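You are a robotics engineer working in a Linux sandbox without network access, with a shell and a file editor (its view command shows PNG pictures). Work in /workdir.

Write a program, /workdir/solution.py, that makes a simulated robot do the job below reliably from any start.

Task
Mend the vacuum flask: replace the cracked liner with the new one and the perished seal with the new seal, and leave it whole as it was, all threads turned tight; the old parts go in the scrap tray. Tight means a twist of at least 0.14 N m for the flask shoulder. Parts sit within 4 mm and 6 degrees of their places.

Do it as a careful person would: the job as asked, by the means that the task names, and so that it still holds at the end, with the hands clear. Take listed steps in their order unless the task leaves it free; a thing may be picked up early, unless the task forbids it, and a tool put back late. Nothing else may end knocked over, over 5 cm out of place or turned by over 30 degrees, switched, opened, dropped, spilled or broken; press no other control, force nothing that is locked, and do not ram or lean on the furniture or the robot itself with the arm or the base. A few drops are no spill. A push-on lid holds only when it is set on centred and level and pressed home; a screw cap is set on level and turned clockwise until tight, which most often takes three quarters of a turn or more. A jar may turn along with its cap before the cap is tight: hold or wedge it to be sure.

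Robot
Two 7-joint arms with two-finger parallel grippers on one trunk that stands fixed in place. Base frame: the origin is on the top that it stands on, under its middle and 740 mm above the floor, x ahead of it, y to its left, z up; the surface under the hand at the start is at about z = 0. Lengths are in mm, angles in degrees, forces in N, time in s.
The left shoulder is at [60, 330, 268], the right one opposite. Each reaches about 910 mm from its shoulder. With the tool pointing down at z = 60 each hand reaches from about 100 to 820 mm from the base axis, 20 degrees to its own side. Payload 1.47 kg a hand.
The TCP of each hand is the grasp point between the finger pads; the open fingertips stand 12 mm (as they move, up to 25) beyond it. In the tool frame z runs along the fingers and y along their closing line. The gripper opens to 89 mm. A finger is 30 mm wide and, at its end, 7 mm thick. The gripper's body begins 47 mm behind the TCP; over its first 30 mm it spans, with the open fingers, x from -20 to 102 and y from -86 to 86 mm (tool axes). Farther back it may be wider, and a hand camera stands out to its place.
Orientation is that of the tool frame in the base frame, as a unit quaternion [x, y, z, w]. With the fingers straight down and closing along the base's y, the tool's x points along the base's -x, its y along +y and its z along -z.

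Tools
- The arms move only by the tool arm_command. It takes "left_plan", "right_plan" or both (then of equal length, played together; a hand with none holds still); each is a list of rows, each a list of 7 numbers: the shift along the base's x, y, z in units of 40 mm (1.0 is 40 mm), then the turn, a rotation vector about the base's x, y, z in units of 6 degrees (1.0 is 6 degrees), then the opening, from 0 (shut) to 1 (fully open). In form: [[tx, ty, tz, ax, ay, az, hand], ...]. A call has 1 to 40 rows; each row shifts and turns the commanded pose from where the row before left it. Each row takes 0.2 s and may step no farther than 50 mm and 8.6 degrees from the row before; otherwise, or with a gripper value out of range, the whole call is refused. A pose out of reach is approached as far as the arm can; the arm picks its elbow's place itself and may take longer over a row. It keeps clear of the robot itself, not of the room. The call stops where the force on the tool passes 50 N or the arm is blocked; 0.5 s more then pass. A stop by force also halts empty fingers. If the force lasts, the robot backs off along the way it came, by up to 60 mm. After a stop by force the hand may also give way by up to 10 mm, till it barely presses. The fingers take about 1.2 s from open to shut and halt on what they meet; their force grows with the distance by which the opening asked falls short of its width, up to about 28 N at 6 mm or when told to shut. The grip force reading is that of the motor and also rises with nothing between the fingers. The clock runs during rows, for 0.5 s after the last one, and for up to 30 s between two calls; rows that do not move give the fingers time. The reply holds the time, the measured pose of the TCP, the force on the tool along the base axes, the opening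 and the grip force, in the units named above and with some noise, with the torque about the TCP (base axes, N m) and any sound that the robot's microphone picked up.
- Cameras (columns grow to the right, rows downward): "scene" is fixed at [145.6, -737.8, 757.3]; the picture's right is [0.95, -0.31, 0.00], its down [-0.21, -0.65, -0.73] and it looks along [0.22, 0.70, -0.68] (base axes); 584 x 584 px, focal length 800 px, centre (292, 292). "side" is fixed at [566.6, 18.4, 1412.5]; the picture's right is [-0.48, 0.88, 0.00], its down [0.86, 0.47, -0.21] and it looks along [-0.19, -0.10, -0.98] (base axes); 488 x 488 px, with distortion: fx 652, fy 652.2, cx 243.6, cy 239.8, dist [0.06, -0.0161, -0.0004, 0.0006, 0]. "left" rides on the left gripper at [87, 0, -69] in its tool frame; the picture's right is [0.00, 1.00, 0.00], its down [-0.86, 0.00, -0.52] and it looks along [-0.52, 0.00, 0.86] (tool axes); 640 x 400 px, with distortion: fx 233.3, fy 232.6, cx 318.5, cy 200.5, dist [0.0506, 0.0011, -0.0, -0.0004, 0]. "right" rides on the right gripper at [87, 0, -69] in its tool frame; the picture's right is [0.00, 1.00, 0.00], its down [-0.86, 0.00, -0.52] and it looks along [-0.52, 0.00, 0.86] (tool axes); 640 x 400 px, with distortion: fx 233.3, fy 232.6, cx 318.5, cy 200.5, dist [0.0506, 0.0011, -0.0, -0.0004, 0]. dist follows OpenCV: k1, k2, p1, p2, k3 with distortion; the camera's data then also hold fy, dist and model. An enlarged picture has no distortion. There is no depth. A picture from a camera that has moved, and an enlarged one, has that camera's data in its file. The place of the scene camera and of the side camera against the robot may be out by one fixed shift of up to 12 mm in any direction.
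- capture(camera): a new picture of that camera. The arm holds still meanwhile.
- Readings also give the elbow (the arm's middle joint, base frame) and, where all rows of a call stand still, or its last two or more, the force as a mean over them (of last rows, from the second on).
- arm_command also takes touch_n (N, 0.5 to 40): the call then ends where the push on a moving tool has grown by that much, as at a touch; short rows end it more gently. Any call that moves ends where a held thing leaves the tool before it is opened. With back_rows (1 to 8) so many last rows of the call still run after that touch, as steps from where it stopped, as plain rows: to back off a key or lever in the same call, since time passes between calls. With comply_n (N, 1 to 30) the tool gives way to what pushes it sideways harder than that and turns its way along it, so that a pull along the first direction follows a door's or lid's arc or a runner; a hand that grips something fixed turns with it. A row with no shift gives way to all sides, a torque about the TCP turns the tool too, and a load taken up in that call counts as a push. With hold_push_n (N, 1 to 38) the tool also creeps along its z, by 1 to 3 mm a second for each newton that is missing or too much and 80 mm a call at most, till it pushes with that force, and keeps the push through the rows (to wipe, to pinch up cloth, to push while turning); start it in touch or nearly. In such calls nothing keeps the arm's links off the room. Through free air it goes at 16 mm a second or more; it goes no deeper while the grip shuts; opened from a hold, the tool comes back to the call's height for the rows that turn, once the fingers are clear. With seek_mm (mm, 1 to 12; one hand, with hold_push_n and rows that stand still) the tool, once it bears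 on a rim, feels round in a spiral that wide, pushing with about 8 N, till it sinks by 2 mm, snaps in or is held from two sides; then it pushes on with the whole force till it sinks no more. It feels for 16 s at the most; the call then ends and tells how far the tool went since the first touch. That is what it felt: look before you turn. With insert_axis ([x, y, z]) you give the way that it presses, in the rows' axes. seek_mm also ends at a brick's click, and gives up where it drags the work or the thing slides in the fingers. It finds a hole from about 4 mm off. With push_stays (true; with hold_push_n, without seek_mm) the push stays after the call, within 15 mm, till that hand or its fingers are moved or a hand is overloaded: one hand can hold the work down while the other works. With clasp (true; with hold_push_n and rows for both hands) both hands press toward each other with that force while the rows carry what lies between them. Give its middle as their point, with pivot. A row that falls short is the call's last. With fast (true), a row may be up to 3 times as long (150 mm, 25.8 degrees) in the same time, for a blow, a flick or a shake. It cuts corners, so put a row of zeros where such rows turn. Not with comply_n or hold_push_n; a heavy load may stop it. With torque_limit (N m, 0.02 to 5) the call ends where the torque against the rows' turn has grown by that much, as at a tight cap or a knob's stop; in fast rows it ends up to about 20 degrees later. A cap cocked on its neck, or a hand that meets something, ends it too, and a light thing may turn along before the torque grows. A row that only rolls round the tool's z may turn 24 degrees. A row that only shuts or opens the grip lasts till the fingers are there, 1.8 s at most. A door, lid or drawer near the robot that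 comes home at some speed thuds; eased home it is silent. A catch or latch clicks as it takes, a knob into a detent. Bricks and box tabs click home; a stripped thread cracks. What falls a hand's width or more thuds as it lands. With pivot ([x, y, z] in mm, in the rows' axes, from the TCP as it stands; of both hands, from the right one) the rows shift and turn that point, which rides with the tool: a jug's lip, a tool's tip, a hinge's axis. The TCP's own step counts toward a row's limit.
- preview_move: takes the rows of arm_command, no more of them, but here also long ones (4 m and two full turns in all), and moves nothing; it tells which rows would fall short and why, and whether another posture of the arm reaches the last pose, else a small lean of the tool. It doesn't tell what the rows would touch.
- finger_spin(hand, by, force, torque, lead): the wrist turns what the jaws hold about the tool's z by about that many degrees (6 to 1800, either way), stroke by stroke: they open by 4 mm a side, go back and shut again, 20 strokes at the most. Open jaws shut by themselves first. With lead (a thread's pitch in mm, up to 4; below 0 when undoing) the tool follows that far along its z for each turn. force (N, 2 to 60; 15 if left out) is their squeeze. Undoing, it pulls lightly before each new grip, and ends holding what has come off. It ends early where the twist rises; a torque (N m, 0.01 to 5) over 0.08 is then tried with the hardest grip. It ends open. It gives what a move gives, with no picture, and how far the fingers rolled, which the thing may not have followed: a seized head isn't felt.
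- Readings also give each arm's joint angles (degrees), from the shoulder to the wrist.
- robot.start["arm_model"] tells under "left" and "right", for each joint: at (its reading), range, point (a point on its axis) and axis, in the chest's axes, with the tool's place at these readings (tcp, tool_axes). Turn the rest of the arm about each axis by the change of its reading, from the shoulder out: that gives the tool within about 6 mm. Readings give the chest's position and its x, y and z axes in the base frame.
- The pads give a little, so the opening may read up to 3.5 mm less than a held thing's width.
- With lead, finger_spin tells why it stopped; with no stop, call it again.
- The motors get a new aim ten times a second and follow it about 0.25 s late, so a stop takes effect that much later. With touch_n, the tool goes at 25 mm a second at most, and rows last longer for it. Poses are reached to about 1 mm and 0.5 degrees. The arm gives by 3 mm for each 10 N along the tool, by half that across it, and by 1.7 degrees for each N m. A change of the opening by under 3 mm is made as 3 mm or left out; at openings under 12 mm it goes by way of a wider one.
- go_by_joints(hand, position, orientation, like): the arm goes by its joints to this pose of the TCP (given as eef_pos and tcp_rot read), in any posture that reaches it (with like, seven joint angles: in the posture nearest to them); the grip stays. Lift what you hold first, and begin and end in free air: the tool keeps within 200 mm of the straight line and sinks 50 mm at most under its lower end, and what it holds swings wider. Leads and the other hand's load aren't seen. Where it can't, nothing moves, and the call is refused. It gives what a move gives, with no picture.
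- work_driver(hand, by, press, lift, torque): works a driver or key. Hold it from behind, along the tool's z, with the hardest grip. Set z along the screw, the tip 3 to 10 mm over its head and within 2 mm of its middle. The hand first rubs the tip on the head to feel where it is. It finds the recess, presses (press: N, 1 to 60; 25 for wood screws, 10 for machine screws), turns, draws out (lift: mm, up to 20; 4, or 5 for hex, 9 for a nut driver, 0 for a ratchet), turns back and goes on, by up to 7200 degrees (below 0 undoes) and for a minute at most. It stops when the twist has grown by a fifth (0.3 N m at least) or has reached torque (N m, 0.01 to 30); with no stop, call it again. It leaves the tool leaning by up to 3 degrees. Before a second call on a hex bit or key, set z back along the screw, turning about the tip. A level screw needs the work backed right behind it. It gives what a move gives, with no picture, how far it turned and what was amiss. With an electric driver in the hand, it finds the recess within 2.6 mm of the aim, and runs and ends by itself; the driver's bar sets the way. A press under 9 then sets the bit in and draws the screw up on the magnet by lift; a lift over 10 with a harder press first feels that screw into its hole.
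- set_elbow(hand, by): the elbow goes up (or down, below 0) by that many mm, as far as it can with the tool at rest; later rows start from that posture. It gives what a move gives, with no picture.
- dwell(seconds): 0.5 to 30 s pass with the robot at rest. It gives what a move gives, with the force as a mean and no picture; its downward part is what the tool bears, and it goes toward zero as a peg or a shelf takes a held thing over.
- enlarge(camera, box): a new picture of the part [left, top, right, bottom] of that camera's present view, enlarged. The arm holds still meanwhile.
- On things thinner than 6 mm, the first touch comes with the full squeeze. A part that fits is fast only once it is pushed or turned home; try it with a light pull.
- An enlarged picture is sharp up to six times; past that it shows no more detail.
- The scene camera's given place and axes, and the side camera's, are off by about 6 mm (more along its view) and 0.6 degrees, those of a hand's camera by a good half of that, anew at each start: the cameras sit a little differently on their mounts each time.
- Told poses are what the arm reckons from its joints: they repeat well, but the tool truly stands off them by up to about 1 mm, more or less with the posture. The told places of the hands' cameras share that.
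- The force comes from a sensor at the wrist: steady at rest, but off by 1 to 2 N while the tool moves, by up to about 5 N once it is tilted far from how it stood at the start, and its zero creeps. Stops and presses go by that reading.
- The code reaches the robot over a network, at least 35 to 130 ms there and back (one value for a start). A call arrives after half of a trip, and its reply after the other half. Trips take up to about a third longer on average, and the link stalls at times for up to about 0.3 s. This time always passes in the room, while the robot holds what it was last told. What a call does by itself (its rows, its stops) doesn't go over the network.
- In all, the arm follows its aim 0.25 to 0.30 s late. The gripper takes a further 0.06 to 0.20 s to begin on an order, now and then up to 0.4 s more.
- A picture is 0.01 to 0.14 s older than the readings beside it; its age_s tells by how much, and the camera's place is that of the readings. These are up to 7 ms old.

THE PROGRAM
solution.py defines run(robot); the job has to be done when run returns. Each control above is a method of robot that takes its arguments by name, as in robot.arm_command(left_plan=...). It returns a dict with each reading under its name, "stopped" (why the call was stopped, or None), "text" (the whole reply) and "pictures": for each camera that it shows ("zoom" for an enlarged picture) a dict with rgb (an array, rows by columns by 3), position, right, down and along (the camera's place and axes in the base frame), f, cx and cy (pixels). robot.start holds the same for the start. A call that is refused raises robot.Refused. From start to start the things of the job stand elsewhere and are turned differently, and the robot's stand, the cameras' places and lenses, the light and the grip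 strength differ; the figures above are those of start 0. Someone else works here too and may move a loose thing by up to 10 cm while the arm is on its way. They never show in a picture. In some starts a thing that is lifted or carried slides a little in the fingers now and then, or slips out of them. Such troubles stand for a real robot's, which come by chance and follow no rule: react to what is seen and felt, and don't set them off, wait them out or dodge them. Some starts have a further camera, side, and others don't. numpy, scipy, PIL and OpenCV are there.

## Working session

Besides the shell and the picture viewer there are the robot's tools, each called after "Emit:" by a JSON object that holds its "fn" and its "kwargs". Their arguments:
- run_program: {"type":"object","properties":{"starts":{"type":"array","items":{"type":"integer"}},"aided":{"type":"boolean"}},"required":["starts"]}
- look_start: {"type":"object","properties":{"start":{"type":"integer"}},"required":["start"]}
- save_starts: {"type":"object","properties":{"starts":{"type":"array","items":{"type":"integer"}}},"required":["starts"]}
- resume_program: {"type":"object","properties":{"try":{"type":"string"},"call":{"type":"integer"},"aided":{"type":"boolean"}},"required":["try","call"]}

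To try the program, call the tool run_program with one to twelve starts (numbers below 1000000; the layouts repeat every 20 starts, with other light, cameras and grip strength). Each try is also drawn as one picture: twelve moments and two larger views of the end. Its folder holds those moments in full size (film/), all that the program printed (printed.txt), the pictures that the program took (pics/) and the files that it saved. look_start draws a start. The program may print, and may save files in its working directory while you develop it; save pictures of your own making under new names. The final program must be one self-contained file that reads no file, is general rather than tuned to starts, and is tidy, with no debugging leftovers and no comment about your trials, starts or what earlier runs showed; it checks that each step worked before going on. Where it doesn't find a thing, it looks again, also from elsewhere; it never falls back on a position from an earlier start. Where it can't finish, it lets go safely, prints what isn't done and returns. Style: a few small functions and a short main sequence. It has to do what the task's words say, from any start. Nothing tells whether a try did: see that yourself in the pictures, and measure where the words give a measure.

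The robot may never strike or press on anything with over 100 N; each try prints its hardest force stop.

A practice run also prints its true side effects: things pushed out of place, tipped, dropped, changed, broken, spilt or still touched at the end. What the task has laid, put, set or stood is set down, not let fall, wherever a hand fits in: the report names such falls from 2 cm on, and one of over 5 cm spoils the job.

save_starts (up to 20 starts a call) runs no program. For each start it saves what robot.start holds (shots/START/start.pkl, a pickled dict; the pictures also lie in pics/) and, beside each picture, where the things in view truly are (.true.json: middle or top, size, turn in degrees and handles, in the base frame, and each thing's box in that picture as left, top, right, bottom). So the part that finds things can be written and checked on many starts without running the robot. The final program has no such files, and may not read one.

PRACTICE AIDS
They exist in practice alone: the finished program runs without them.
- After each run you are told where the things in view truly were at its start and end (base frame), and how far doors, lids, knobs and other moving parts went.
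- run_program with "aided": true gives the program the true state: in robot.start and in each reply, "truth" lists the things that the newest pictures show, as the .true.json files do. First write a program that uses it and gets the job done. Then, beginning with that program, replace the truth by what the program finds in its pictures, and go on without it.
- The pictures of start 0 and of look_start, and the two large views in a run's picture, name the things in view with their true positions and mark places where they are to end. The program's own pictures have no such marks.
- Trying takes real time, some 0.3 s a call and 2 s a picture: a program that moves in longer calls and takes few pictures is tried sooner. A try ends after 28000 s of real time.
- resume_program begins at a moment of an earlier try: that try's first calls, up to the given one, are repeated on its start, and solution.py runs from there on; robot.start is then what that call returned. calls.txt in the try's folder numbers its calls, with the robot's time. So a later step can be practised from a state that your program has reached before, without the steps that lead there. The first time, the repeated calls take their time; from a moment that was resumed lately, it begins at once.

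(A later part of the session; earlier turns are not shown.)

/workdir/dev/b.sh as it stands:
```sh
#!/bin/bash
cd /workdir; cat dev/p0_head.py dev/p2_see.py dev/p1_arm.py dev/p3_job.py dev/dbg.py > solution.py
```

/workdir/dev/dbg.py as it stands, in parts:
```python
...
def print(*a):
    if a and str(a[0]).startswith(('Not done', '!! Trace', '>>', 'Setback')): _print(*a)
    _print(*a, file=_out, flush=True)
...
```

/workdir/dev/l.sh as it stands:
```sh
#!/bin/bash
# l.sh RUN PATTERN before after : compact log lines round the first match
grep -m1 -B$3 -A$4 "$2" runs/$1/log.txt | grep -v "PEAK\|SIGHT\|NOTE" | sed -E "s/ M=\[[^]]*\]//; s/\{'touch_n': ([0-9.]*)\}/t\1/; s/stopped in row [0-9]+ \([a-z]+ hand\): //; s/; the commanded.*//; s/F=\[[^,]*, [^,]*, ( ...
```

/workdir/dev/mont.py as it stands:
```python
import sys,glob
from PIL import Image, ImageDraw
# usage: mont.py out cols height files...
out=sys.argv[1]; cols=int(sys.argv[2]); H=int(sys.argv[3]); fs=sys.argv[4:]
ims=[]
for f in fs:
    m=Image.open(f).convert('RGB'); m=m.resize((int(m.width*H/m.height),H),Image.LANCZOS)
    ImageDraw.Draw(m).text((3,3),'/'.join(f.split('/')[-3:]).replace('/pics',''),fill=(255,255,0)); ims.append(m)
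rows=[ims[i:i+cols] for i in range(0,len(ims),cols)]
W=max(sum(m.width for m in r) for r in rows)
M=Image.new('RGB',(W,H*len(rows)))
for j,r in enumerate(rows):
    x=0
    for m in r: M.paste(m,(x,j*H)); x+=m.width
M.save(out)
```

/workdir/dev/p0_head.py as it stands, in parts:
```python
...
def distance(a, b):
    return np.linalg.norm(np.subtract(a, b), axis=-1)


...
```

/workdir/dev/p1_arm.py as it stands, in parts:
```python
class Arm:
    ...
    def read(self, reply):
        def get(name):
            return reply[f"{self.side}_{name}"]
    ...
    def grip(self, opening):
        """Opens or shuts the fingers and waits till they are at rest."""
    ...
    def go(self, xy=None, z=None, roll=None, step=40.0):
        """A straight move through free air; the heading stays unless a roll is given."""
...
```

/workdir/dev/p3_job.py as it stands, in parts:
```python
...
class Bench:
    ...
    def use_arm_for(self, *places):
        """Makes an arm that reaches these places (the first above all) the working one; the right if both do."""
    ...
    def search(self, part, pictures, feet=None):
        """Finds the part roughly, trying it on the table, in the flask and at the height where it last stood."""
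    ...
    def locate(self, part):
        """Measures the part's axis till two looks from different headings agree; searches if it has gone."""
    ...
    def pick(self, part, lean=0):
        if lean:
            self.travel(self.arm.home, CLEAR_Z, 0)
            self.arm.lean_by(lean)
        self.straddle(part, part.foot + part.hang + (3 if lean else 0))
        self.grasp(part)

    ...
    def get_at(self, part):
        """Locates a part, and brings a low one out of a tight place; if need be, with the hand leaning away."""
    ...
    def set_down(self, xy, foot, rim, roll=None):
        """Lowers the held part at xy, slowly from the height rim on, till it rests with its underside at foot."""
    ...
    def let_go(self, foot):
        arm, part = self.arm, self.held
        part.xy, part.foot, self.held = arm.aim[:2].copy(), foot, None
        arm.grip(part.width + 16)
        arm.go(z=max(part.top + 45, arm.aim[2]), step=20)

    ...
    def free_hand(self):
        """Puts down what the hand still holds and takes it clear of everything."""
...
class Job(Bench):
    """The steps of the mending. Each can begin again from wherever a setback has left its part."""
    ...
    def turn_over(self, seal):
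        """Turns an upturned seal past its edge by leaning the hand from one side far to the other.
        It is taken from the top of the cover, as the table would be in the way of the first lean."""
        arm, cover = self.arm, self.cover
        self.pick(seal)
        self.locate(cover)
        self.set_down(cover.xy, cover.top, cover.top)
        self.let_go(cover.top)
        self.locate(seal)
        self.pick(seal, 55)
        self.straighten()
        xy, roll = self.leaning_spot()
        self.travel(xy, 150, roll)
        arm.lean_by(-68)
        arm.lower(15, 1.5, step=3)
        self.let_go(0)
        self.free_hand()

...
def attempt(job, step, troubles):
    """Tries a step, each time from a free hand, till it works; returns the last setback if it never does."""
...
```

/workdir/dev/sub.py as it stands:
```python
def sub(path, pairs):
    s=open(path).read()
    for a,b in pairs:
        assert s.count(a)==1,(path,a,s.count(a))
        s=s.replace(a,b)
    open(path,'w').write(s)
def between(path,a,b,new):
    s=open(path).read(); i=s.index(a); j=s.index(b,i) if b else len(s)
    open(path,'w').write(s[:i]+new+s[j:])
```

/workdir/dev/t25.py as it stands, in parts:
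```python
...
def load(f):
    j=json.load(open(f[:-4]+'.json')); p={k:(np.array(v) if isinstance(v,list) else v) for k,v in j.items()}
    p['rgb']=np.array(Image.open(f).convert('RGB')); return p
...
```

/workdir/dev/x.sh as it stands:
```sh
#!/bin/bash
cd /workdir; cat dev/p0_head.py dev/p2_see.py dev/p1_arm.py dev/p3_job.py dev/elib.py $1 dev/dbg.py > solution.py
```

```bash
cd /workdir; F='s/ M=\[[^]]*\]//; s/stopped in row.*//; s/ g=[^ ]* j/ j/; s/F=\[[^]]*\]//'; echo == 4; sed -n '/STEP spoil/,/Setback/p' runs/080_start4/log.txt | grep "   T new seal\|LEANING\|GAP new seal\|STEP" | cut -c1-100;  grep -B12 -m1 "T new seal.*tilt 90" runs/080_start4/log.txt | grep -v "PEAK\|NOTE\|SIGHT"| sed -E "$F" | cut -c1-130; echo == 10; sed -n '/STEP spoil/,$p' runs/080_start10/log.txt | grep "   T new seal\|LEANING\|GAP new seal\|STEP\|STOP\|T spares" | sed -E "$F" | cut -c1-130; python3 - <<'E'
import json,glob
for f in sorted(glob.glob('/workdir/shots/*/pics/*.true.json')):
    d=json.load(open(f)); d=d if isinstance(d,list) else d.get('things',[])
    for t in d:
        if 'spares' in t['name']: print(f[15:20],t['centre'],t['size'],t['yaw']); raise SystemExit
E
```

```text
== 4
STEP spoil
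   GAP new seal 51 24 99 174
      T new seal [395.0, -312.0, 6.0] yaw -111.0 tilt 0 [0.0, 12.0]
   GAP new seal 60 0 119 334
      T new seal [238.0, -40.0, 280.0] yaw -146.0 tilt 0 [274.0, 287.0]
      T new seal [374.0, -159.0, 281.0] yaw 34.0 tilt 0 [274.0, 287.0]
      T new seal [306.0, -98.0, 78.0] yaw 34.0 tilt 0 [72.0, 84.0]
   GAP new seal 50 55 -30 337
   LEANING [ 405. -495.] 69.64194138592063 -90
      T new seal [401.0, -504.0, 6.0] yaw 50.0 tilt 180 [0.0, 12.0]
STEP fit_the_seal
   GAP new seal 45 0 95 382
      T new seal [350.0, -178.0, 280.0] yaw 105.0 tilt 179 [274.0, 286.0]
      T new seal [262.0, -20.0, 280.0] yaw -75.0 tilt 180 [274.0, 286.0]
      T new seal [205.0, -72.0, 225.0] yaw -27.0 tilt 19 [210.0, 241.0]
      T new seal [540.0, -496.0, 21.0] yaw -21.0 tilt 90 [-6.0, 48.0]
 349  691.5 r 10 {'touch_n': 1.5} p=[305.8, -100.5, 97.8] h=-60  w=20.4 j=[40, -13, 3, 154, 1, 39, 102] STOP 
 350  693.3 r 3  p=[305.8, -100.6, 98.2] h=-60  w=60.8 j=[40, -13, 3, 154, 1, 39, 102]
 351  694.5 r 3  p=[305.3, -100.5, 129.6] h=-60  w=59.6 j=[40, -17, 3, 152, 1, 45, 102]
 352  696.7 r 8  p=[305.3, -100.8, 299.7] h=-60  w=59.6 j=[40, -28, 2, 132, 1, 76, 102]
 353  698.1 r 4  p=[236.9, -40.4, 299.5] h=-40  w=59.6 j=[48, -28, 9, 131, 4, 76, 95]
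 354 r enlarge locate:new seal
      T new seal [205.0, -72.0, 225.0] yaw -27.0 tilt 19 [210.0, 241.0]
      T flask cover [295.0, -106.0, 36.0] yaw -171.0 tilt 0 [0.0, 72.0]
 355  700.1 r 6  p=[343.7, -147.2, 429.8] h=-50  w=59.6 j=[40, -24, -5, 106, -2, 97, 85]
 356 r capture look_round:new seal
      T new seal [540.0, -496.0, 21.0] yaw -21.0 tilt 90 [-6.0, 48.0]
== 10
STEP spoil
   GAP new seal 25 0.0 85 605
      T new seal [238.0, -58.0, 279.0] yaw -42.0 tilt 0 [273.0, 286.0]
      T new seal [373.0, -162.0, 281.0] yaw 138.0 tilt 0 [275.0, 287.0]
 224  471.3 r 10 {'touch_n': 1.5} p=[304.8, -109.4, 97.7] h=140  w=20.8 j=[48, -14, -6, 156, -2, 38, -96] STOP 
      T new seal [304.0, -109.0, 78.0] yaw 138.0 tilt 0 [72.0, 84.0]
   GAP new seal 55 55 -28 330
   LEANING [ 525. -450.] 65.0 -90
 248  525.4 r 40 {'touch_n': 1.5} p=[525.0, -449.3, 67.3] h=-105  w=20.8 j=[40, 46, -34, 108, -39, 70, 138] STOP 
      T new seal [569.0, -399.0, 6.0] yaw 32.0 tilt 0 [0.0, 12.0]
      T spares carton [686.0, -379.0, 60.0] yaw -86.0 tilt 0 [0.0, 120.0]
STEP fit_the_seal
   GAP new seal 7 0 58 513
 294  609.9 r 37 {'touch_n': 3.0} p=[568.5, -399.0, 99.8] h=-120  w=66.0 j=[8, 18, -17, 117, 7, 45, 107] STOP 
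      T spares carton [692.0, -380.0, 60.0] yaw -84.0 tilt 0 [0.0, 120.0]
   GAP new seal 5 0 58 513
 327  676.3 r 37 {'touch_n': 3.0} p=[568.9, -398.9, 91.5] h=60  w=66.0 j=[0, 19, -8, 117, 4, 44, -70] STOP 
      T spares carton [695.0, -382.0, 60.0] yaw -83.0 tilt 0 [0.0, 120.0]
   GAP new seal -10 24 58 513
 362  745.8 r 36 {'touch_n': 3.0} p=[565.9, -399.9, 99.4] h=20  w=66.0 j=[-10, 34, 8, 91, -14, 79, -17] STOP 
   GAP new seal -10 24 58 513
 400  821.2 r 36 {'touch_n': 3.0} p=[568.7, -395.8, 96.3] h=-90  w=66.0 j=[-17, 23, 1, 111, 28, 57, 56] STOP 
      T spares carton [698.0, -381.0, 60.0] yaw -82.0 tilt 0 [0.0, 120.0]
   GAP new seal -10 24 58 513
 438  896.5 r 36 {'touch_n': 3.0} p=[567.0, -395.9, 98.7] h=-60  w=66.0 j=[-12, 29, -2, 98, 19, 71, 36] STOP 
      T spares carton [704.0, -380.0, 60.0] yaw -83.0 tilt 0 [0.0, 120.0]
   GAP new seal -10 24 58 513
 476  970.5 r 36 {'touch_n': 3.0} p=[570.1, -400.5, 75.8] h=120  w=66.0 j=[4, 16, -8, 128, -41, 28, -88] STOP 
      T spares carton [706.0, -380.0, 60.0] yaw -83.0 tilt 0 [0.0, 120.0]
   GAP new seal -15 24 58 513
 515 1044.0 r 36 {'touch_n': 3.0} p=[567.7, -401.3, 89.5] h=90  w=66.0 j=[2, 20, -2, 118, -32, 47, -67] STOP 
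      T spares carton [708.0, -379.0, 60.0] yaw -84.0 tilt 0 [0.0, 120.0]
   GAP new seal -25 24 58 513
 552 1111.1 r 36 {'touch_n': 3.0} p=[565.2, -396.5, 99.4] h=-20  w=66.0 j=[4, 36, -18, 88, 14, 82, 2] STOP 
```

```bash
cd /workdir && cat > dev/e25.py <<'E'


def run(robot):
    job, troubles = Job(robot), (Setback, robot.Refused)
    for step in [job.find_the_parts, job.take_the_cover_off]:
        if attempt(job, step, troubles): return print('Not done', step.__name__)
    seal, cover = job.new_seal, job.cover; out = []
    def spoil():
        job.use_arm_for(seal.xy, cover.xy); job.get_at(seal)
        if not seal.upturned: job.turn_over(seal)
        job.locate(seal)
    attempt(job, spoil, troubles)
    arm = job.arm
    def trial(kind):
        job.locate(seal); job.pick(seal)
        job.set_down(cover.xy + np.random.uniform(-1, 1, 2), cover.top, cover.top, np.random.uniform(-80, 80))
        if kind == 'S':
            for w in (28, 36, 44): arm.grip(w)
        if kind == 'U':
            arm.go(z=arm.aim[2] + 3)
        job.let_go(cover.top)
        robot.capture(camera=arm.side); t = robot.T['new seal']
        out.append(kind + ('' if t['centre'][2] == 78 and t['tilt'] > 175 else f"!{t['centre'][2]},{t['tilt']}") + f"{distance(t['centre'][:2], seal.xy):.0f}")
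        return t['centre'][2] == 78 and t['tilt'] > 175
    for kind in 'S' * 8 + 'U' * 5 + 'O' * 5:
        try:
            if not trial(kind): break
        except troubles as e: out.append(str(e)[:40]); job.free_hand()
    print('>>', job.arm.side, *out)
    job.free_hand()
E
dev/x.sh dev/e25.py
```

```text
(no output)
```

Emit:
{"fn": "run_program", "kwargs": {"starts": [4,6,3,12,15], "aided": true}}

```text
start 4: the program ran to its end; ended at 994 s after 571 calls; force stops 0; side effects: none; picture: runs/081_start4/film.png
truly, at the start (base frame, mm): flask body middle [282.0, 94.0, 68.0], turned -149.0 degrees; new liner middle [475.0, -156.0, 96.0], turned -82.0 degrees; new seal middle [188.0, -211.0, 6.0], turned -66.0 degrees; flask cover middle [304.0, 108.0, 207.0], turned -149.0 degrees; flask shoulder middle [304.0, 108.0, 166.0], turned -149.0 degrees; scrap tray top [333.0, 300.0, 4.0], turned 90.0 degrees; scrap tray middle [333.0, 300.0, 18.0], turned -90.0 degrees; flask leaflet middle [587.0, 203.0, 133.0], turned -93.0 degrees; liner carton middle [475.0, -156.0, 25.0], turned -82.0 degrees
truly, at the end (base frame, mm): flask body middle [282.0, 94.0, 68.0], turned -149.0 degrees; new liner middle [475.0, -156.0, 96.0], turned -82.0 degrees; new seal middle [311.0, -96.0, 78.0], turned -29.0 degrees; pouring ring middle [304.0, 108.0, 211.0], turned -149.0 degrees; cork stopper middle [304.0, 108.0, 207.0], turned -149.0 degrees; flask cover middle [313.0, -88.0, 36.0], turned -176.0 degrees; flask shoulder middle [304.0, 108.0, 166.0], turned -149.0 degrees; scrap tray top [333.0, 300.0, 4.0], turned 90.0 degrees; liner carton middle [475.0, -156.0, 25.0], turned -82.0 degrees
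>> right S1 S1 S1 S2 S2 S2 S2 S2 U1 U2 U1 U1 U2 O1 O2 O3 O1 O3

start 6: the program ran to its end; ended at 852 s after 466 calls; force stops 0; side effects: none; picture: runs/081_start6/film.png
truly, at the start (base frame, mm): flask body middle [232.0, 93.0, 68.0], turned -106.0 degrees; new liner middle [332.0, -186.0, 96.0], turned -92.0 degrees; new seal middle [325.0, -58.0, 6.0], turned 18.0 degrees; flask cover middle [239.0, 117.0, 207.0], turned -106.0 degrees; flask shoulder middle [239.0, 117.0, 166.0], turned -106.0 degrees; scrap tray top [333.0, 350.0, 4.0], turned 90.0 degrees
truly, at the end (base frame, mm): flask body middle [232.0, 93.0, 68.0], turned -106.0 degrees; new liner middle [332.0, -186.0, 96.0], turned -92.0 degrees; new seal middle [432.0, 24.0, 78.0], turned -54.0 degrees; pouring ring middle [239.0, 117.0, 211.0], turned -106.0 degrees; cork stopper middle [239.0, 117.0, 207.0], turned -106.0 degrees; flask cover middle [438.0, 33.0, 36.0], turned -76.0 degrees; flask shoulder middle [239.0, 117.0, 166.0], turned -106.0 degrees; scrap tray top [333.0, 350.0, 4.0], turned 90.0 degrees; liner carton middle [332.0, -186.0, 25.0], turned -92.0 degrees; flask leaflet middle [598.0, 313.0, 133.0], turned -98.0 degrees; scrap tray middle [333.0, 350.0, 18.0], turned -90.0 degrees
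>> right S1 S1 S1 S1 S1 S1 S1 S1 U1 U0 U1 U1 U1 O1 O0 O2 O2 O2

start 3: the program ran to its end; ended at 358 s after 197 calls; force stops 0; side effects: new seal is still touched; picture: runs/081_start3/film.png
truly, at the start (base frame, mm): flask body middle [324.0, -156.0, 68.0], turned -90.0 degrees; new liner middle [389.0, -311.0, 96.0], turned -119.0 degrees; new seal middle [534.0, -229.0, 6.0], turned 177.0 degrees; flask cover middle [324.0, -131.0, 207.0], turned -90.0 degrees; flask shoulder middle [324.0, -131.0, 166.0], turned -90.0 degrees; scrap tray top [383.0, 150.0, 4.0], turned 90.0 degrees; liner carton middle [389.0, -311.0, 25.0], turned -119.0 degrees; flask leaflet middle [630.0, 102.0, 133.0], turned -94.0 degrees; scrap tray middle [383.0, 150.0, 18.0], turned -90.0 degrees
truly, at the end (base frame, mm): flask body middle [324.0, -156.0, 68.0], turned -90.0 degrees; new liner middle [389.0, -311.0, 96.0], turned -119.0 degrees; new seal middle [142.0, 19.0, 279.0], turned 152.0 degrees; pouring ring middle [324.0, -131.0, 211.0], turned -90.0 degrees; cork stopper middle [324.0, -131.0, 207.0], turned -90.0 degrees; flask cover middle [149.0, 7.0, 36.0], turned -113.0 degrees; flask shoulder middle [324.0, -131.0, 166.0], turned -90.0 degrees; scrap tray top [383.0, 150.0, 4.0], turned 90.0 degrees; scrap tray middle [383.0, 150.0, 18.0], turned -90.0 degrees
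>> right S1 S1 S1 S!104.0,15019

start 12: the program ran to its end; ended at 702 s after 412 calls; force stops 0; side effects: none; picture: runs/081_start12/film.png
truly, at the start (base frame, mm): flask body middle [349.0, -80.0, 68.0], turned -110.0 degrees; new liner middle [530.0, -273.0, 96.0], turned -89.0 degrees; new seal middle [374.0, -228.0, 6.0], turned 31.0 degrees; flask cover middle [357.0, -56.0, 207.0], turned -110.0 degrees; flask shoulder middle [357.0, -56.0, 166.0], turned -110.0 degrees; scrap tray top [383.0, 250.0, 4.0], turned 90.0 degrees; scrap tray middle [383.0, 250.0, 18.0], turned -90.0 degrees; flask leaflet middle [642.0, 239.0, 133.0], turned -84.0 degrees
truly, at the end (base frame, mm): flask body middle [349.0, -80.0, 68.0], turned -110.0 degrees; new liner middle [530.0, -273.0, 96.0], turned -89.0 degrees; new seal middle [163.0, 1.0, 93.0], turned 60.0 degrees; pouring ring middle [357.0, -56.0, 211.0], turned -110.0 degrees; cork stopper middle [357.0, -56.0, 207.0], turned -110.0 degrees; flask cover middle [176.0, 9.0, 36.0], turned -101.0 degrees; flask shoulder middle [357.0, -56.0, 166.0], turned -110.0 degrees; scrap tray top [383.0, 250.0, 4.0], turned 90.0 degrees
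>> right the new seal is not in the hand S1 S1 S1 S1 S1 S1 S2 U1 U0 U1 the new seal is not in the hand the new seal was not found the new seal was not found the new seal was not found the new seal was not found the new seal was not found the new seal was not found

start 15: the program ran to its end; ended at 296 s after 143 calls; force stops 0; side effects: new seal is still touched; new seal does not stay where it was left; picture: runs/081_start15/film.png
truly, at the start (base frame, mm): flask body middle [273.0, -32.0, 68.0], turned -65.0 degrees; new liner middle [420.0, -300.0, 96.0], turned -127.0 degrees; new seal middle [315.0, -181.0, 6.0], turned -11.0 degrees; flask cover middle [262.0, -9.0, 207.0], turned -65.0 degrees; flask shoulder middle [262.0, -9.0, 166.0], turned -65.0 degrees; scrap tray top [383.0, 250.0, 4.0], turned 90.0 degrees; liner carton middle [420.0, -300.0, 25.0], turned -127.0 degrees
truly, at the end (base frame, mm): flask body middle [273.0, -32.0, 68.0], turned -65.0 degrees; new liner middle [420.0, -300.0, 96.0], turned -127.0 degrees; new seal middle [468.0, -69.0, 273.0], turned -160.0 degrees; pouring ring middle [262.0, -9.0, 211.0], turned -65.0 degrees; cork stopper middle [262.0, -9.0, 207.0], turned -65.0 degrees; flask cover middle [449.0, -101.0, 36.0], turned -163.0 degrees; flask shoulder middle [262.0, -9.0, 166.0], turned -65.0 degrees; scrap tray top [383.0, 250.0, 4.0], turned 90.0 degrees; liner carton middle [420.0, -300.0, 25.0], turned -127.0 degrees; flask leaflet middle [662.0, 105.0, 133.0], turned -91.0 degrees
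>> right the new seal is not in the hand S!145.0,1612
```

```bash
cd /workdir && F='s/ M=\[[^]]*\]//; s/stopped in row.*//; s/ j=\[[^]]*\]//'; for s in 3 15; do echo == $s; grep -v "PEAK\|NOTE\|SIGHT\|UNDERS" runs/081_start$s/log.txt | grep -B19 "^>>" | sed -E "$F" | cut -c1-125; done; a=$(ls runs/081_start3/pics/*right.png | tail -1); b=$(ls runs/081_start15/pics/*right.png | tail -1); python3 dev/mont.py v/m.png 2 330 $a $b
```

```text
== 3
 179  332.4 r 8  p=[155.1, -3.7, 113.6] h=50 F=[0.5, 0.2, 0.3] w=66.0 g=0.1
 180 r capture straddle:new seal
   THERE new seal 1.0 0.7
 181  334.0 r 5 {'touch_n': 3.0} p=[155.3, -3.1, 97.7] h=50 F=[0.6, 0.3, 0.4] w=66.0 g=0.1
 182  336.4 r 3  p=[155.4, -2.8, 98.8] h=50 F=[0.21, -0.41, 3.27] w=21.2 g=28.1
 183  338.4 r 7  p=[155.1, -3.6, 112.3] h=50 F=[0.52, 0.15, 0.16] w=20.8 g=28.0
 184  340.7 r 9  p=[154.8, -3.4, 300.8] h=50 F=[0.6, 0.2, 0.1] w=21.2 g=27.8
 185  342.1 r 4  p=[154.8, -3.4, 300.6] h=29 F=[0.5, 0.2, 0.2] w=21.2 g=28.0
 186  344.1 r 7  p=[154.7, -4.1, 121.8] h=29 F=[0.5, 0.2, 0.1] w=21.2 g=27.5
 187  345.6 r 5 {'touch_n': 2.5} p=[154.4, -3.5, 104.7] h=29 F=[0.5, 0.2, 0.1] w=21.2 g=27.9
 188  347.2 r 10 {'touch_n': 1.5} p=[155.1, -3.3, 99.6] h=29 F=[0.5, 0.3, 0.7] w=21.2 g=28.4 STOP 
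 189  349.0 r 3  p=[155.0, -3.4, 100.3] h=29 F=[0.65, -0.26, 2.57] w=44.4 g=26.0
 190  350.2 r 3  p=[154.8, -3.1, 100.5] h=29 F=[-0.24, -0.54, 4.09] w=46.4 g=25.7
 191  351.4 r 3  p=[154.8, -3.0, 100.3] h=29 F=[0.33, -0.22, 3.15] w=46.4 g=3.5
 192  352.7 r 3  p=[154.8, -3.0, 99.9] h=29 F=[0.64, 0.02, 1.67] w=60.8 g=0.4
 193  353.9 r 3  p=[154.3, -4.0, 129.0] h=29 F=[0.6, 0.2, -0.1] w=59.6 g=0.0
 194 r capture :
      T new seal [146.0, 13.0, 104.0] yaw 152.0 tilt 150 [84.0, 124.0]
      T flask cover [149.0, 7.0, 36.0] yaw -113.0 tilt 0 [0.0, 72.0]
>> right S1 S1 S1 S!104.0,15019
== 15
 123  255.4 r 37 {'touch_n': 3.0} p=[368.3, -591.7, 23.4] h=60 F=[-0.5, 0.0, -0.1] w=66.2 g=0.0
 124  257.4 r 3  p=[368.6, -591.8, 25.3] h=60 F=[-0.28, 0.12, 2.7] w=20.5 g=25.7
 125  259.4 r 7  p=[368.2, -591.4, 38.5] h=60 F=[-0.42, 0.0, -0.24] w=20.5 g=25.9
 126  262.5 r 12  p=[368.4, -591.7, 299.2] h=60 F=[-0.4, 0.1, -0.6] w=20.5 g=25.7
 127  268.3 r 26  p=[448.5, -99.2, 299.3] h=-32 F=[-0.5, -0.3, -0.3] w=20.5 g=25.4
 128  269.5 r go_by_joints  p=[449.8, -99.5, 300.3] h=-32 F=[-0.6, 0.0, -0.4] w=20.5 g=26.3
 129  270.6 r go_by_joints  p=[449.9, -99.8, 300.0] h=-32 F=[-0.6, -0.1, -0.6] w=20.5 g=26.3
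 130  271.8 r go_by_joints  p=[449.9, -99.6, 300.1] h=-32 F=[-0.5, 0.0, -0.7] w=20.5 g=25.8
 131  273.9 r 7  p=[449.2, -100.2, 121.5] h=-32 F=[-0.5, -0.1, -0.4] w=20.5 g=25.8
 132  275.5 r 5 {'touch_n': 2.5} p=[449.5, -99.9, 105.1] h=-32 F=[-0.4, 0.0, -0.4] w=20.5 g=26.0
 133  277.4 r 10 {'touch_n': 1.5} p=[449.9, -99.6, 97.6] h=-32 F=[-0.5, 0.2, 0.0] w=20.5 g=25.8 STOP 
 134  279.3 r 3  p=[449.9, -99.6, 97.8] h=-32 F=[-0.6, 0.13, 0.04] w=28.8 g=1.6
 135  280.9 r 3  p=[449.9, -99.7, 97.7] h=-32 F=[-0.6, 0.09, -0.1] w=73.1 g=19.7
 136  282.2 r 3  p=[449.9, -99.7, 97.6] h=-32 F=[-0.57, 0.09, -0.22] w=94.3 g=13.5
 137  283.4 r 3  p=[449.9, -99.7, 97.5] h=-32 F=[-0.6, 0.12, -0.21] w=94.7 g=13.3
 138  289.5 r 3  p=[449.9, -99.7, 97.5] h=-32 F=[-0.63, 0.17, -0.19] w=94.7 g=13.2
 139  290.7 r 3  p=[449.3, -100.1, 128.8] h=-32 F=[-0.8, 0.1, -0.4] w=94.7 g=13.3
 140 r capture :
      T new seal [451.0, -98.0, 145.0] yaw -138.0 tilt 161 [130.0, 159.0]
>> right the new seal is not in the hand S!145.0,1612
```

View /workdir/v/m.png

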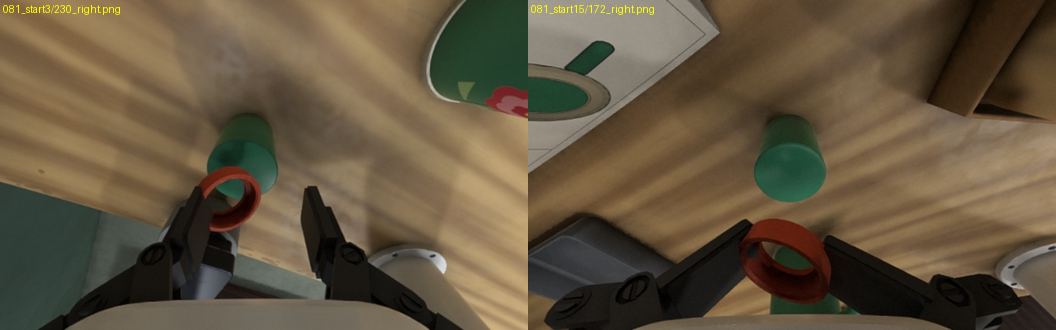

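```bash
cd /workdir && python3 - <<'E'
import sys; sys.path.insert(0,'dev')
from sub import *
sub('dev/p3_job.py',[
('''        self.let_go(cover.top)
''','''        arm.go(z=arm.aim[2] + 3)
        self.let_go(cover.top)
'''),
])
E
dev/b.sh
```

```text
(no output)
```

Emit:
{"fn": "run_program", "kwargs": {"starts": [124,125,126,127,128,129,130,131,132,133,134,135]}}

```text
start 124: the program ran to its end; ended at 818 s after 396 calls; force stops 0; side effects: none; picture: runs/082_start124/film.png
truly, at the start (base frame, mm): flask body middle [282.0, 94.0, 68.0], turned -149.0 degrees; new liner middle [475.0, -156.0, 96.0], turned -82.0 degrees; new seal middle [188.0, -211.0, 6.0], turned -66.0 degrees; flask cover middle [304.0, 108.0, 207.0], turned -149.0 degrees; flask shoulder middle [304.0, 108.0, 166.0], turned -149.0 degrees; scrap tray top [333.0, 300.0, 4.0], turned 90.0 degrees; scrap tray middle [333.0, 300.0, 18.0], turned -90.0 degrees; flask leaflet middle [587.0, 203.0, 133.0], turned -93.0 degrees
truly, at the end (base frame, mm): flask body middle [286.0, 99.0, 68.0], turned -133.0 degrees; new liner middle [302.0, 117.0, 103.0], turned 52.0 degrees; new seal middle [302.0, 117.0, 192.0], turned -97.0 degrees; pouring ring middle [303.0, 117.0, 211.0], turned -94.0 degrees; cork stopper middle [302.0, 118.0, 207.0], turned -79.0 degrees; flask cover middle [302.0, 117.0, 207.0], turned -49.0 degrees; flask shoulder middle [303.0, 117.0, 166.0], turned -94.0 degrees; cracked liner middle [297.0, 302.0, 97.0], turned -128.0 degrees; perished seal middle [385.0, 300.0, 10.0], turned -75.0 degrees; scrap tray top [333.0, 300.0, 4.0], turned 90.0 degrees

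start 125: the program ran to its end; ended at 852 s after 424 calls; force stops 0; side effects: none; picture: runs/082_start125/film.png
truly, at the start (base frame, mm): flask body middle [118.0, -40.0, 68.0], turned -96.0 degrees; new liner middle [255.0, -245.0, 96.0], turned -117.0 degrees; new seal middle [370.0, -31.0, 6.0], turned -67.0 degrees; flask cover middle [121.0, -15.0, 207.0], turned -96.0 degrees; flask shoulder middle [121.0, -15.0, 166.0], turned -96.0 degrees; scrap tray top [283.0, 250.0, 4.0], turned 90.0 degrees; scrap tray middle [283.0, 250.0, 18.0], turned -90.0 degrees; flask leaflet middle [543.0, 111.0, 133.0], turned -95.0 degrees
truly, at the end (base frame, mm): flask body middle [118.0, -37.0, 68.0], turned -102.0 degrees; new liner middle [124.0, -13.0, 103.0], turned 161.0 degrees; new seal middle [124.0, -13.0, 192.0], turned 21.0 degrees; pouring ring middle [124.0, -13.0, 211.0], turned -1.0 degrees; cork stopper middle [123.0, -14.0, 207.0], turned 5.0 degrees; flask cover middle [123.0, -12.0, 207.0], turned -136.0 degrees; flask shoulder middle [123.0, -13.0, 166.0], turned -1.0 degrees; cracked liner middle [245.0, 254.0, 97.0], turned -80.0 degrees; perished seal middle [335.0, 256.0, 10.0], turned -106.0 degrees; scrap tray top [283.0, 250.0, 4.0], turned 90.0 degrees; liner carton middle [255.0, -245.0, 25.0], turned -117.0 degrees

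start 126: the program ran to its end; ended at 765 s after 371 calls; force stops 0; side effects: none; picture: runs/082_start126/film.png
truly, at the start (base frame, mm): flask body middle [232.0, 93.0, 68.0], turned -106.0 degrees; new liner middle [332.0, -186.0, 96.0], turned -92.0 degrees; new seal middle [325.0, -58.0, 6.0], turned 18.0 degrees; flask cover middle [239.0, 117.0, 207.0], turned -106.0 degrees; flask shoulder middle [239.0, 117.0, 166.0], turned -106.0 degrees; scrap tray top [333.0, 350.0, 4.0], turned 90.0 degrees; scrap tray middle [333.0, 350.0, 18.0], turned -90.0 degrees; flask leaflet middle [598.0, 313.0, 133.0], turned -98.0 degrees
truly, at the end (base frame, mm): flask body middle [243.0, 95.0, 68.0], turned -93.0 degrees; new liner middle [244.0, 119.0, 103.0], turned -113.0 degrees; new seal middle [244.0, 120.0, 192.0], turned 23.0 degrees; flask cover middle [245.0, 121.0, 207.0], turned 91.0 degrees; flask shoulder middle [244.0, 121.0, 166.0], turned 62.0 degrees; cracked liner middle [295.0, 347.0, 97.0], turned -94.0 degrees; perished seal middle [387.0, 354.0, 10.0], turned -73.0 degrees; scrap tray top [333.0, 350.0, 4.0], turned 90.0 degrees; liner carton middle [332.0, -186.0, 25.0], turned -92.0 degrees

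start 127: the program ran to its end; ended at 770 s after 388 calls; force stops 0; side effects: none; picture: runs/082_start127/film.png
truly, at the start (base frame, mm): flask body middle [258.0, -64.0, 68.0], turned -69.0 degrees; new liner middle [497.0, -381.0, 96.0], turned -103.0 degrees; new seal middle [424.0, -229.0, 6.0], turned 75.0 degrees; flask cover middle [249.0, -40.0, 207.0], turned -69.0 degrees; flask shoulder middle [249.0, -40.0, 166.0], turned -69.0 degrees; scrap tray top [383.0, 150.0, 4.0], turned 90.0 degrees; scrap tray middle [383.0, 150.0, 18.0], turned -90.0 degrees; flask leaflet middle [634.0, -16.0, 133.0], turned -83.0 degrees
truly, at the end (base frame, mm): flask body middle [268.0, -54.0, 68.0], turned -48.0 degrees; new liner middle [251.0, -35.0, 103.0], turned 115.0 degrees; new seal middle [251.0, -35.0, 192.0], turned 107.0 degrees; flask cover middle [251.0, -35.0, 207.0], turned -168.0 degrees; flask shoulder middle [251.0, -35.0, 166.0], turned 107.0 degrees; cracked liner middle [345.0, 156.0, 97.0], turned -47.0 degrees; perished seal middle [435.0, 157.0, 10.0], turned 35.0 degrees; scrap tray top [383.0, 150.0, 4.0], turned 90.0 degrees

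start 128: the program ran to its end; ended at 829 s after 410 calls; force stops 0; side effects: none; picture: runs/082_start128/film.png
truly, at the start (base frame, mm): flask body middle [356.0, 4.0, 68.0], turned -145.0 degrees; new liner middle [368.0, -280.0, 96.0], turned -68.0 degrees; new seal middle [426.0, -170.0, 6.0], turned -54.0 degrees; flask cover middle [377.0, 18.0, 207.0], turned -145.0 degrees; flask shoulder middle [377.0, 18.0, 166.0], turned -145.0 degrees; scrap tray top [383.0, 250.0, 4.0], turned 90.0 degrees; liner carton middle [368.0, -280.0, 25.0], turned -68.0 degrees
truly, at the end (base frame, mm): flask body middle [370.0, -1.0, 68.0], turned -122.0 degrees; new liner middle [384.0, 20.0, 103.0], turned -122.0 degrees; new seal middle [384.0, 20.0, 192.0], turned -2.0 degrees; flask cover middle [383.0, 19.0, 207.0], turned -64.0 degrees; flask shoulder middle [383.0, 20.0, 166.0], turned 93.0 degrees; cracked liner middle [344.0, 255.0, 97.0], turned -129.0 degrees; perished seal middle [436.0, 255.0, 10.0], turned -149.0 degrees; scrap tray top [383.0, 250.0, 4.0], turned 90.0 degrees; liner carton middle [368.0, -280.0, 25.0], turned -68.0 degrees; flask leaflet middle [642.0, 92.0, 133.0], turned -89.0 degrees
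Setback: the new seal has been moved.

start 129: the program ran to its end; ended at 789 s after 362 calls; force stops 0; side effects: none; picture: runs/082_start129/film.png
truly, at the start (base frame, mm): flask body middle [431.0, 71.0, 68.0], turned -90.0 degrees; new liner middle [518.0, -179.0, 96.0], turned -114.0 degrees; new seal middle [406.0, -49.0, 6.0], turned 46.0 degrees; flask cover middle [431.0, 96.0, 207.0], turned -90.0 degrees; flask shoulder middle [431.0, 96.0, 166.0], turned -90.0 degrees; scrap tray top [383.0, 350.0, 4.0], turned 90.0 degrees; liner carton middle [518.0, -179.0, 25.0], turned -114.0 degrees
truly, at the end (base frame, mm): flask body middle [429.0, 72.0, 68.0], turned -97.0 degrees; new liner middle [431.0, 97.0, 103.0], turned 14.0 degrees; new seal middle [432.0, 97.0, 192.0], turned -9.0 degrees; pouring ring middle [432.0, 97.0, 211.0], turned 6.0 degrees; cork stopper middle [432.0, 97.0, 207.0], turned 11.0 degrees; flask cover middle [432.0, 96.0, 207.0], turned 3.0 degrees; flask shoulder middle [432.0, 97.0, 166.0], turned 6.0 degrees; cracked liner middle [345.0, 354.0, 97.0], turned -58.0 degrees; perished seal middle [435.0, 355.0, 10.0], turned -28.0 degrees; scrap tray top [383.0, 350.0, 4.0], turned 90.0 degrees; flask leaflet middle [632.0, 182.0, 133.0], turned -90.0 degrees; liner carton middle [518.0, -179.0, 25.0], turned -114.0 degrees

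start 130: the program ran to its end; ended at 770 s after 356 calls; force stops 0; side effects: none; picture: runs/082_start130/film.png
truly, at the start (base frame, mm): flask body middle [315.0, 77.0, 68.0], turned -48.0 degrees; new liner middle [474.0, -163.0, 96.0], turned -120.0 degrees; new seal middle [476.0, 109.0, 6.0], turned -42.0 degrees; flask cover middle [298.0, 96.0, 207.0], turned -48.0 degrees; flask shoulder middle [298.0, 96.0, 166.0], turned -48.0 degrees; scrap tray top [383.0, 350.0, 4.0], turned 90.0 degrees; liner carton middle [474.0, -163.0, 25.0], turned -120.0 degrees
truly, at the end (base frame, mm): flask body middle [320.0, 84.0, 68.0], turned -46.0 degrees; new liner middle [304.0, 103.0, 103.0], turned 8.0 degrees; new seal middle [303.0, 103.0, 192.0], turned -56.0 degrees; flask cover middle [303.0, 103.0, 207.0], turned 53.0 degrees; flask shoulder middle [303.0, 102.0, 166.0], turned -1.0 degrees; cracked liner middle [347.0, 354.0, 97.0], turned -34.0 degrees; perished seal middle [435.0, 360.0, 10.0], turned -15.0 degrees; scrap tray top [383.0, 350.0, 4.0], turned 90.0 degrees

start 131: the program ran to its end; ended at 821 s after 393 calls; force stops 0; side effects: none; picture: runs/082_start131/film.png
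truly, at the start (base frame, mm): flask body middle [385.0, -224.0, 68.0], turned -94.0 degrees; new liner middle [519.0, -374.0, 96.0], turned -52.0 degrees; new seal middle [393.0, -413.0, 6.0], turned -67.0 degrees; flask cover middle [387.0, -198.0, 207.0], turned -94.0 degrees; flask shoulder middle [387.0, -198.0, 166.0], turned -94.0 degrees; scrap tray top [383.0, 150.0, 4.0], turned 90.0 degrees; scrap tray middle [383.0, 150.0, 18.0], turned -90.0 degrees; flask leaflet middle [667.0, 133.0, 133.0], turned -92.0 degrees
truly, at the end (base frame, mm): flask body middle [390.0, -214.0, 68.0], turned -89.0 degrees; new liner middle [389.0, -189.0, 103.0], turned 114.0 degrees; new seal middle [389.0, -189.0, 192.0], turned -5.0 degrees; flask cover middle [390.0, -188.0, 207.0], turned 87.0 degrees; flask shoulder middle [390.0, -189.0, 166.0], turned 39.0 degrees; cracked liner middle [346.0, 155.0, 97.0], turned -66.0 degrees; perished seal middle [435.0, 156.0, 10.0], turned -44.0 degrees; scrap tray top [383.0, 150.0, 4.0], turned 90.0 degrees

start 132: the program ran to its end; ended at 916 s after 462 calls; force stops 0; side effects: none; picture: runs/082_start132/film.png
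truly, at the start (base frame, mm): flask body middle [349.0, -80.0, 68.0], turned -110.0 degrees; new liner middle [530.0, -273.0, 96.0], turned -89.0 degrees; new seal middle [374.0, -228.0, 6.0], turned 31.0 degrees; flask cover middle [357.0, -56.0, 207.0], turned -110.0 degrees; flask shoulder middle [357.0, -56.0, 166.0], turned -110.0 degrees; scrap tray top [383.0, 250.0, 4.0], turned 90.0 degrees; liner carton middle [530.0, -273.0, 25.0], turned -89.0 degrees; scrap tray middle [383.0, 250.0, 18.0], turned -90.0 degrees
truly, at the end (base frame, mm): flask body middle [363.0, -79.0, 68.0], turned -97.0 degrees; new liner middle [367.0, -54.0, 103.0], turned -163.0 degrees; new seal middle [367.0, -54.0, 192.0], turned 20.0 degrees; pouring ring middle [366.0, -54.0, 211.0], turned 45.0 degrees; cork stopper middle [367.0, -54.0, 207.0], turned 55.0 degrees; flask cover middle [367.0, -53.0, 207.0], turned 89.0 degrees; flask shoulder middle [366.0, -54.0, 166.0], turned 45.0 degrees; cracked liner middle [344.0, 250.0, 97.0], turned -92.0 degrees; perished seal middle [434.0, 255.0, 10.0], turned -175.0 degrees; scrap tray top [383.0, 250.0, 4.0], turned 90.0 degrees
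Setback: the new seal does not sit level.
Setback: the right hand was held up on its way (stopped in row 6 (right hand): the held thing left the tool; the commanded pose is now the measured one).

start 133: the program ran to its end; ended at 760 s after 380 calls; force stops 0; side effects: none; picture: runs/082_start133/film.png
truly, at the start (base frame, mm): flask body middle [260.0, -56.0, 68.0], turned -109.0 degrees; new liner middle [516.0, -141.0, 96.0], turned -79.0 degrees; new seal middle [334.0, 80.0, 6.0], turned -58.0 degrees; flask cover middle [268.0, -32.0, 207.0], turned -109.0 degrees; flask shoulder middle [268.0, -32.0, 166.0], turned -109.0 degrees; scrap tray top [383.0, 300.0, 4.0], turned 90.0 degrees; scrap tray middle [383.0, 300.0, 18.0], turned -90.0 degrees
truly, at the end (base frame, mm): flask body middle [269.0, -49.0, 68.0], turned -90.0 degrees; new liner middle [269.0, -24.0, 103.0], turned 54.0 degrees; new seal middle [269.0, -24.0, 192.0], turned 23.0 degrees; pouring ring middle [269.0, -24.0, 211.0], turned 14.0 degrees; cork stopper middle [269.0, -24.0, 207.0], turned 17.0 degrees; flask cover middle [269.0, -24.0, 207.0], turned 52.0 degrees; flask shoulder middle [269.0, -24.0, 166.0], turned 14.0 degrees; cracked liner middle [346.0, 301.0, 97.0], turned -84.0 degrees; perished seal middle [436.0, 305.0, 10.0], turned -83.0 degrees; scrap tray top [383.0, 300.0, 4.0], turned 90.0 degrees

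start 134: the program ran to its end; ended at 1233 s after 611 calls; force stops 1, the hardest at 50 N; side effects: none; picture: runs/082_start134/film.png
truly, at the start (base frame, mm): flask body middle [395.0, -136.0, 68.0], turned -39.0 degrees; new liner middle [391.0, -330.0, 96.0], turned -80.0 degrees; new seal middle [233.0, -150.0, 6.0], turned -101.0 degrees; flask cover middle [375.0, -120.0, 207.0], turned -39.0 degrees; flask shoulder middle [375.0, -120.0, 166.0], turned -39.0 degrees; scrap tray top [333.0, 200.0, 4.0], turned 90.0 degrees; flask leaflet middle [560.0, 206.0, 133.0], turned -90.0 degrees; scrap tray middle [333.0, 200.0, 18.0], turned -90.0 degrees; liner carton middle [391.0, -330.0, 25.0], turned -80.0 degrees
truly, at the end (base frame, mm): flask body middle [409.0, -127.0, 68.0], turned -28.0 degrees; new liner middle [388.0, -116.0, 103.0], turned -157.0 degrees; new seal middle [387.0, -116.0, 192.0], turned 55.0 degrees; pouring ring middle [387.0, -116.0, 211.0], turned 69.0 degrees; cork stopper middle [388.0, -116.0, 207.0], turned 82.0 degrees; flask cover middle [387.0, -116.0, 207.0], turned 48.0 degrees; flask shoulder middle [387.0, -116.0, 166.0], turned 69.0 degrees; cracked liner middle [290.0, 204.0, 97.0], turned -17.0 degrees; perished seal middle [384.0, 204.0, 10.0], turned -107.0 degrees; scrap tray top [333.0, 200.0, 4.0], turned 90.0 degrees; liner carton middle [391.0, -330.0, 25.0], turned -80.0 degrees
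Setback: the new seal does not sit level.
Setback: the new seal does not sit level.
Setback: the flask cover has been moved.

start 135: the program ran to its end; ended at 751 s after 369 calls; force stops 0; side effects: none; picture: runs/082_start135/film.png
truly, at the start (base frame, mm): flask body middle [273.0, -32.0, 68.0], turned -65.0 degrees; new liner middle [420.0, -300.0, 96.0], turned -127.0 degrees; new seal middle [315.0, -181.0, 6.0], turned -11.0 degrees; flask cover middle [262.0, -9.0, 207.0], turned -65.0 degrees; flask shoulder middle [262.0, -9.0, 166.0], turned -65.0 degrees; scrap tray top [383.0, 250.0, 4.0], turned 90.0 degrees; scrap tray middle [383.0, 250.0, 18.0], turned -90.0 degrees
truly, at the end (base frame, mm): flask body middle [283.0, -20.0, 68.0], turned -49.0 degrees; new liner middle [266.0, -1.0, 103.0], turned 23.0 degrees; new seal middle [266.0, -1.0, 192.0], turned -7.0 degrees; pouring ring middle [266.0, -1.0, 211.0], turned 68.0 degrees; cork stopper middle [267.0, -1.0, 207.0], turned 72.0 degrees; flask cover middle [266.0, -1.0, 207.0], turned 35.0 degrees; flask shoulder middle [266.0, -1.0, 166.0], turned 68.0 degrees; cracked liner middle [342.0, 254.0, 97.0], turned -40.0 degrees; perished seal middle [429.0, 254.0, 10.0], turned -43.0 degrees; scrap tray top [383.0, 250.0, 4.0], turned 90.0 degrees
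```

```bash
cd /workdir; W=150 dev/l.sh 082_start134 "passed its limit" 12 8; for d in runs/082_*; do grep TIGHT $d/log.txt | tail -1 | awk '{printf "%s ", $3}'; done; echo; grep "CANT\|LAY\|STEP fit_the_seal\|Setback" runs/082_start134/log.txt | cut -c1-90; grep -h UNDERSIDE runs/082_*/log.txt | sort | uniq -c | sort -k3 -n | head -8
```

```text
THERE new seal 1.0 0.81
230 r 37 t3.0 p=[235.0,-150.9,23.3] h=160 F0.1 w=65.6 g=0.0 j=[64,-14,-24,173,-16,21,-104]
231 r 3  p=[235.2,-150.7,23.8] h=160 F1.32 w=42.4 g=1.1 j=[64,-14,-24,173,-16,21,-104]
232 r 3  p=[235.2,-150.7,23.8] h=160 F0.53 w=66.4 g=0.0 j=[64,-14,-24,173,-16,21,-104]
GAUGE new seal 160 0.32 [0.0,0.0]
GAP new seal 10 0.0 55 250
233 r 13  p=[234.6,-150.5,299.8] h=160 F0.0 w=66.4 g=0.1 j=[65,-48,-13,142,-10,84,-103]
234 r 2  p=[234.6,-150.6,299.5] h=160 F0.0 w=66.4 g=0.1 j=[65,-48,-13,142,-10,84,-103]
235 r 5  p=[235.0,-150.6,200.2] h=160 F0.3 w=66.4 g=0.0 j=[65,-47,-17,158,-13,68,-102]
236 r capture straddle:new seal
THERE new seal 1.0 0.81
237 r 37 t3.0 p=[234.9,-150.7,23.7] h=160 F0.4 w=66.4 g=0.0 j=[65,-14,-25,173,-17,21,-103]
238 r 3  p=[235.2,-150.5,25.2] h=160 F2.58 w=20.4 g=23.1 j=[65,-15,-25,173,-17,22,-103] STOP the force on the tool passed its limit at 50 N (the readi
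239 r 3  p=[235.2,-150.6,25.2] h=160 F0.52 w=20.4 g=22.9 j=[65,-15,-25,173,-17,22,-103]
240 r 7  p=[235.1,-150.6,40.2] h=160 F0.15 w=20.4 g=23.0 j=[64,-20,-24,172,-18,27,-103]
241 r 12  p=[235.3,-150.4,300.2] h=160 F0.2 w=20.4 g=23.3 j=[65,-47,-13,142,-9,84,-103]
242 r 17  p=[379.6,-118.4,299.5] h=30 F0.1 w=20.4 g=22.9 j=[34,-19,0,124,0,75,4]
0.35 0.3 0.3 0.3 0.31 0.3 0.38 0.32 0.35 0.36 0.3 0.3 
STEP fit_the_seal
   LAY [0.26, -0.03] [-0.74, -0.43] 221.0
   CANT 2.48 29.0
Setback: the new seal does not sit level.
   CANT 2.42 29.0
   LAY [-0.65, 0.02] [-0.74, -0.42] 220.9
   CANT 1.75 -148.0
Setback: the new seal does not sit level.
   CANT 1.81 -149.0
   LAY [0.21, -0.22] [-0.76, -0.43] 220.5
   CANT 0.19 -5.0
Setback: the flask cover has been moved.
      3    UNDERSIDE 0.99
     40    UNDERSIDE 1.0
      6    UNDERSIDE 1.01
      2    UNDERSIDE 1.02
      1    UNDERSIDE 1.06
```

```bash
cd /workdir && cat > dev/t30.py <<'E'
import re,glob,numpy as np
rows=[]
for f in sorted(glob.glob('runs/0[678]*/log.txt')):
    if int(f[5:8])<66: continue
    L=open(f).read().split('\n'); pick=None; prev=None; lay=None
    for l in L:
        m=re.search(r'p=\[([-\d.]+), ([-\d.]+), ([-\d.]+)\].*F=\[[^,]*, [^,]*, ([-\d.]+)\].* w=([\d.]+) g=([\d.]+)',l)
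        if m:
            z,F,w,g=map(float,m.groups()[2:])
            if prev and prev[1]>60 and w<23 and z<30: pick=(prev[0],z,F)
            prev=(z,w)
        if 'LAY' in l: lay=pick
        m=re.search(r'CANT ([\d.]+)',l)
        if m and lay: rows.append((*lay,float(m.group(1)))); lay=None
r=np.array(rows); print(len(r)); print(np.percentile(r[:,0],[0,5,25,50,75,95,100]))
for lo,hi in [(20,24),(24,24.5),(24.5,25),(25,25.5),(25.5,30)]:
    s=r[(r[:,0]>=lo)&(r[:,0]<hi)]
    if len(s): print(lo,hi,len(s),'after',s[:,1].mean().round(1),'F',s[:,2].mean().round(1),'mild',((s[:,3]>.7)&(s[:,3]<1.7)).sum(),'steep',(s[:,3]>=1.7).sum())
E
python3 dev/t30.py; grep -l "passed its limit" runs/0[678]*/log.txt | while read f; do echo $f $(grep -m1 "passed its limit" $f | sed -E 's/ M=.* w=/ w=/; s/ j=.*//' | cut -c1-130); done
```

```text
65
[23.1  23.4  24.2  25.   25.5  25.78 26.1 ]
20 24 14 after 25.5 F 3.1 mild 1 steep 3
24 24.5 7 after 25.7 F 2.5 mild 2 steep 1
24.5 25 11 after 25.8 F 1.6 mild 2 steep 0
25 25.5 16 after 26.1 F 1.7 mild 4 steep 1
25.5 30 17 after 26.2 F 1.3 mild 8 steep 1
runs/061_start6/log.txt 828 1342.6 l 10 p=[419.5, 218.2, 54.2] h=-60 F=[-1.6, 0.5, 3.2] w=66.0 g=0.7
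runs/068_start6/log.txt 165 325.3 r 9 p=[515.7, -398.7, 100.1] h=-120 F=[-0.5, 0.1, -0.1] w=64.4 g=0.0
runs/079_start2/log.txt 428 816.7 r 37 {'touch_n': 3.0} p=[472.2, -350.0, 71.2] h=-90 F=[-2.6, 0.5, 5.1] w=66.5 g=0.2
runs/082_start134/log.txt 238 490.8 r 3 p=[235.2, -150.5, 25.2] h=160 F=[-0.23, -0.31, 2.58] w=20.4 g=23.1
```

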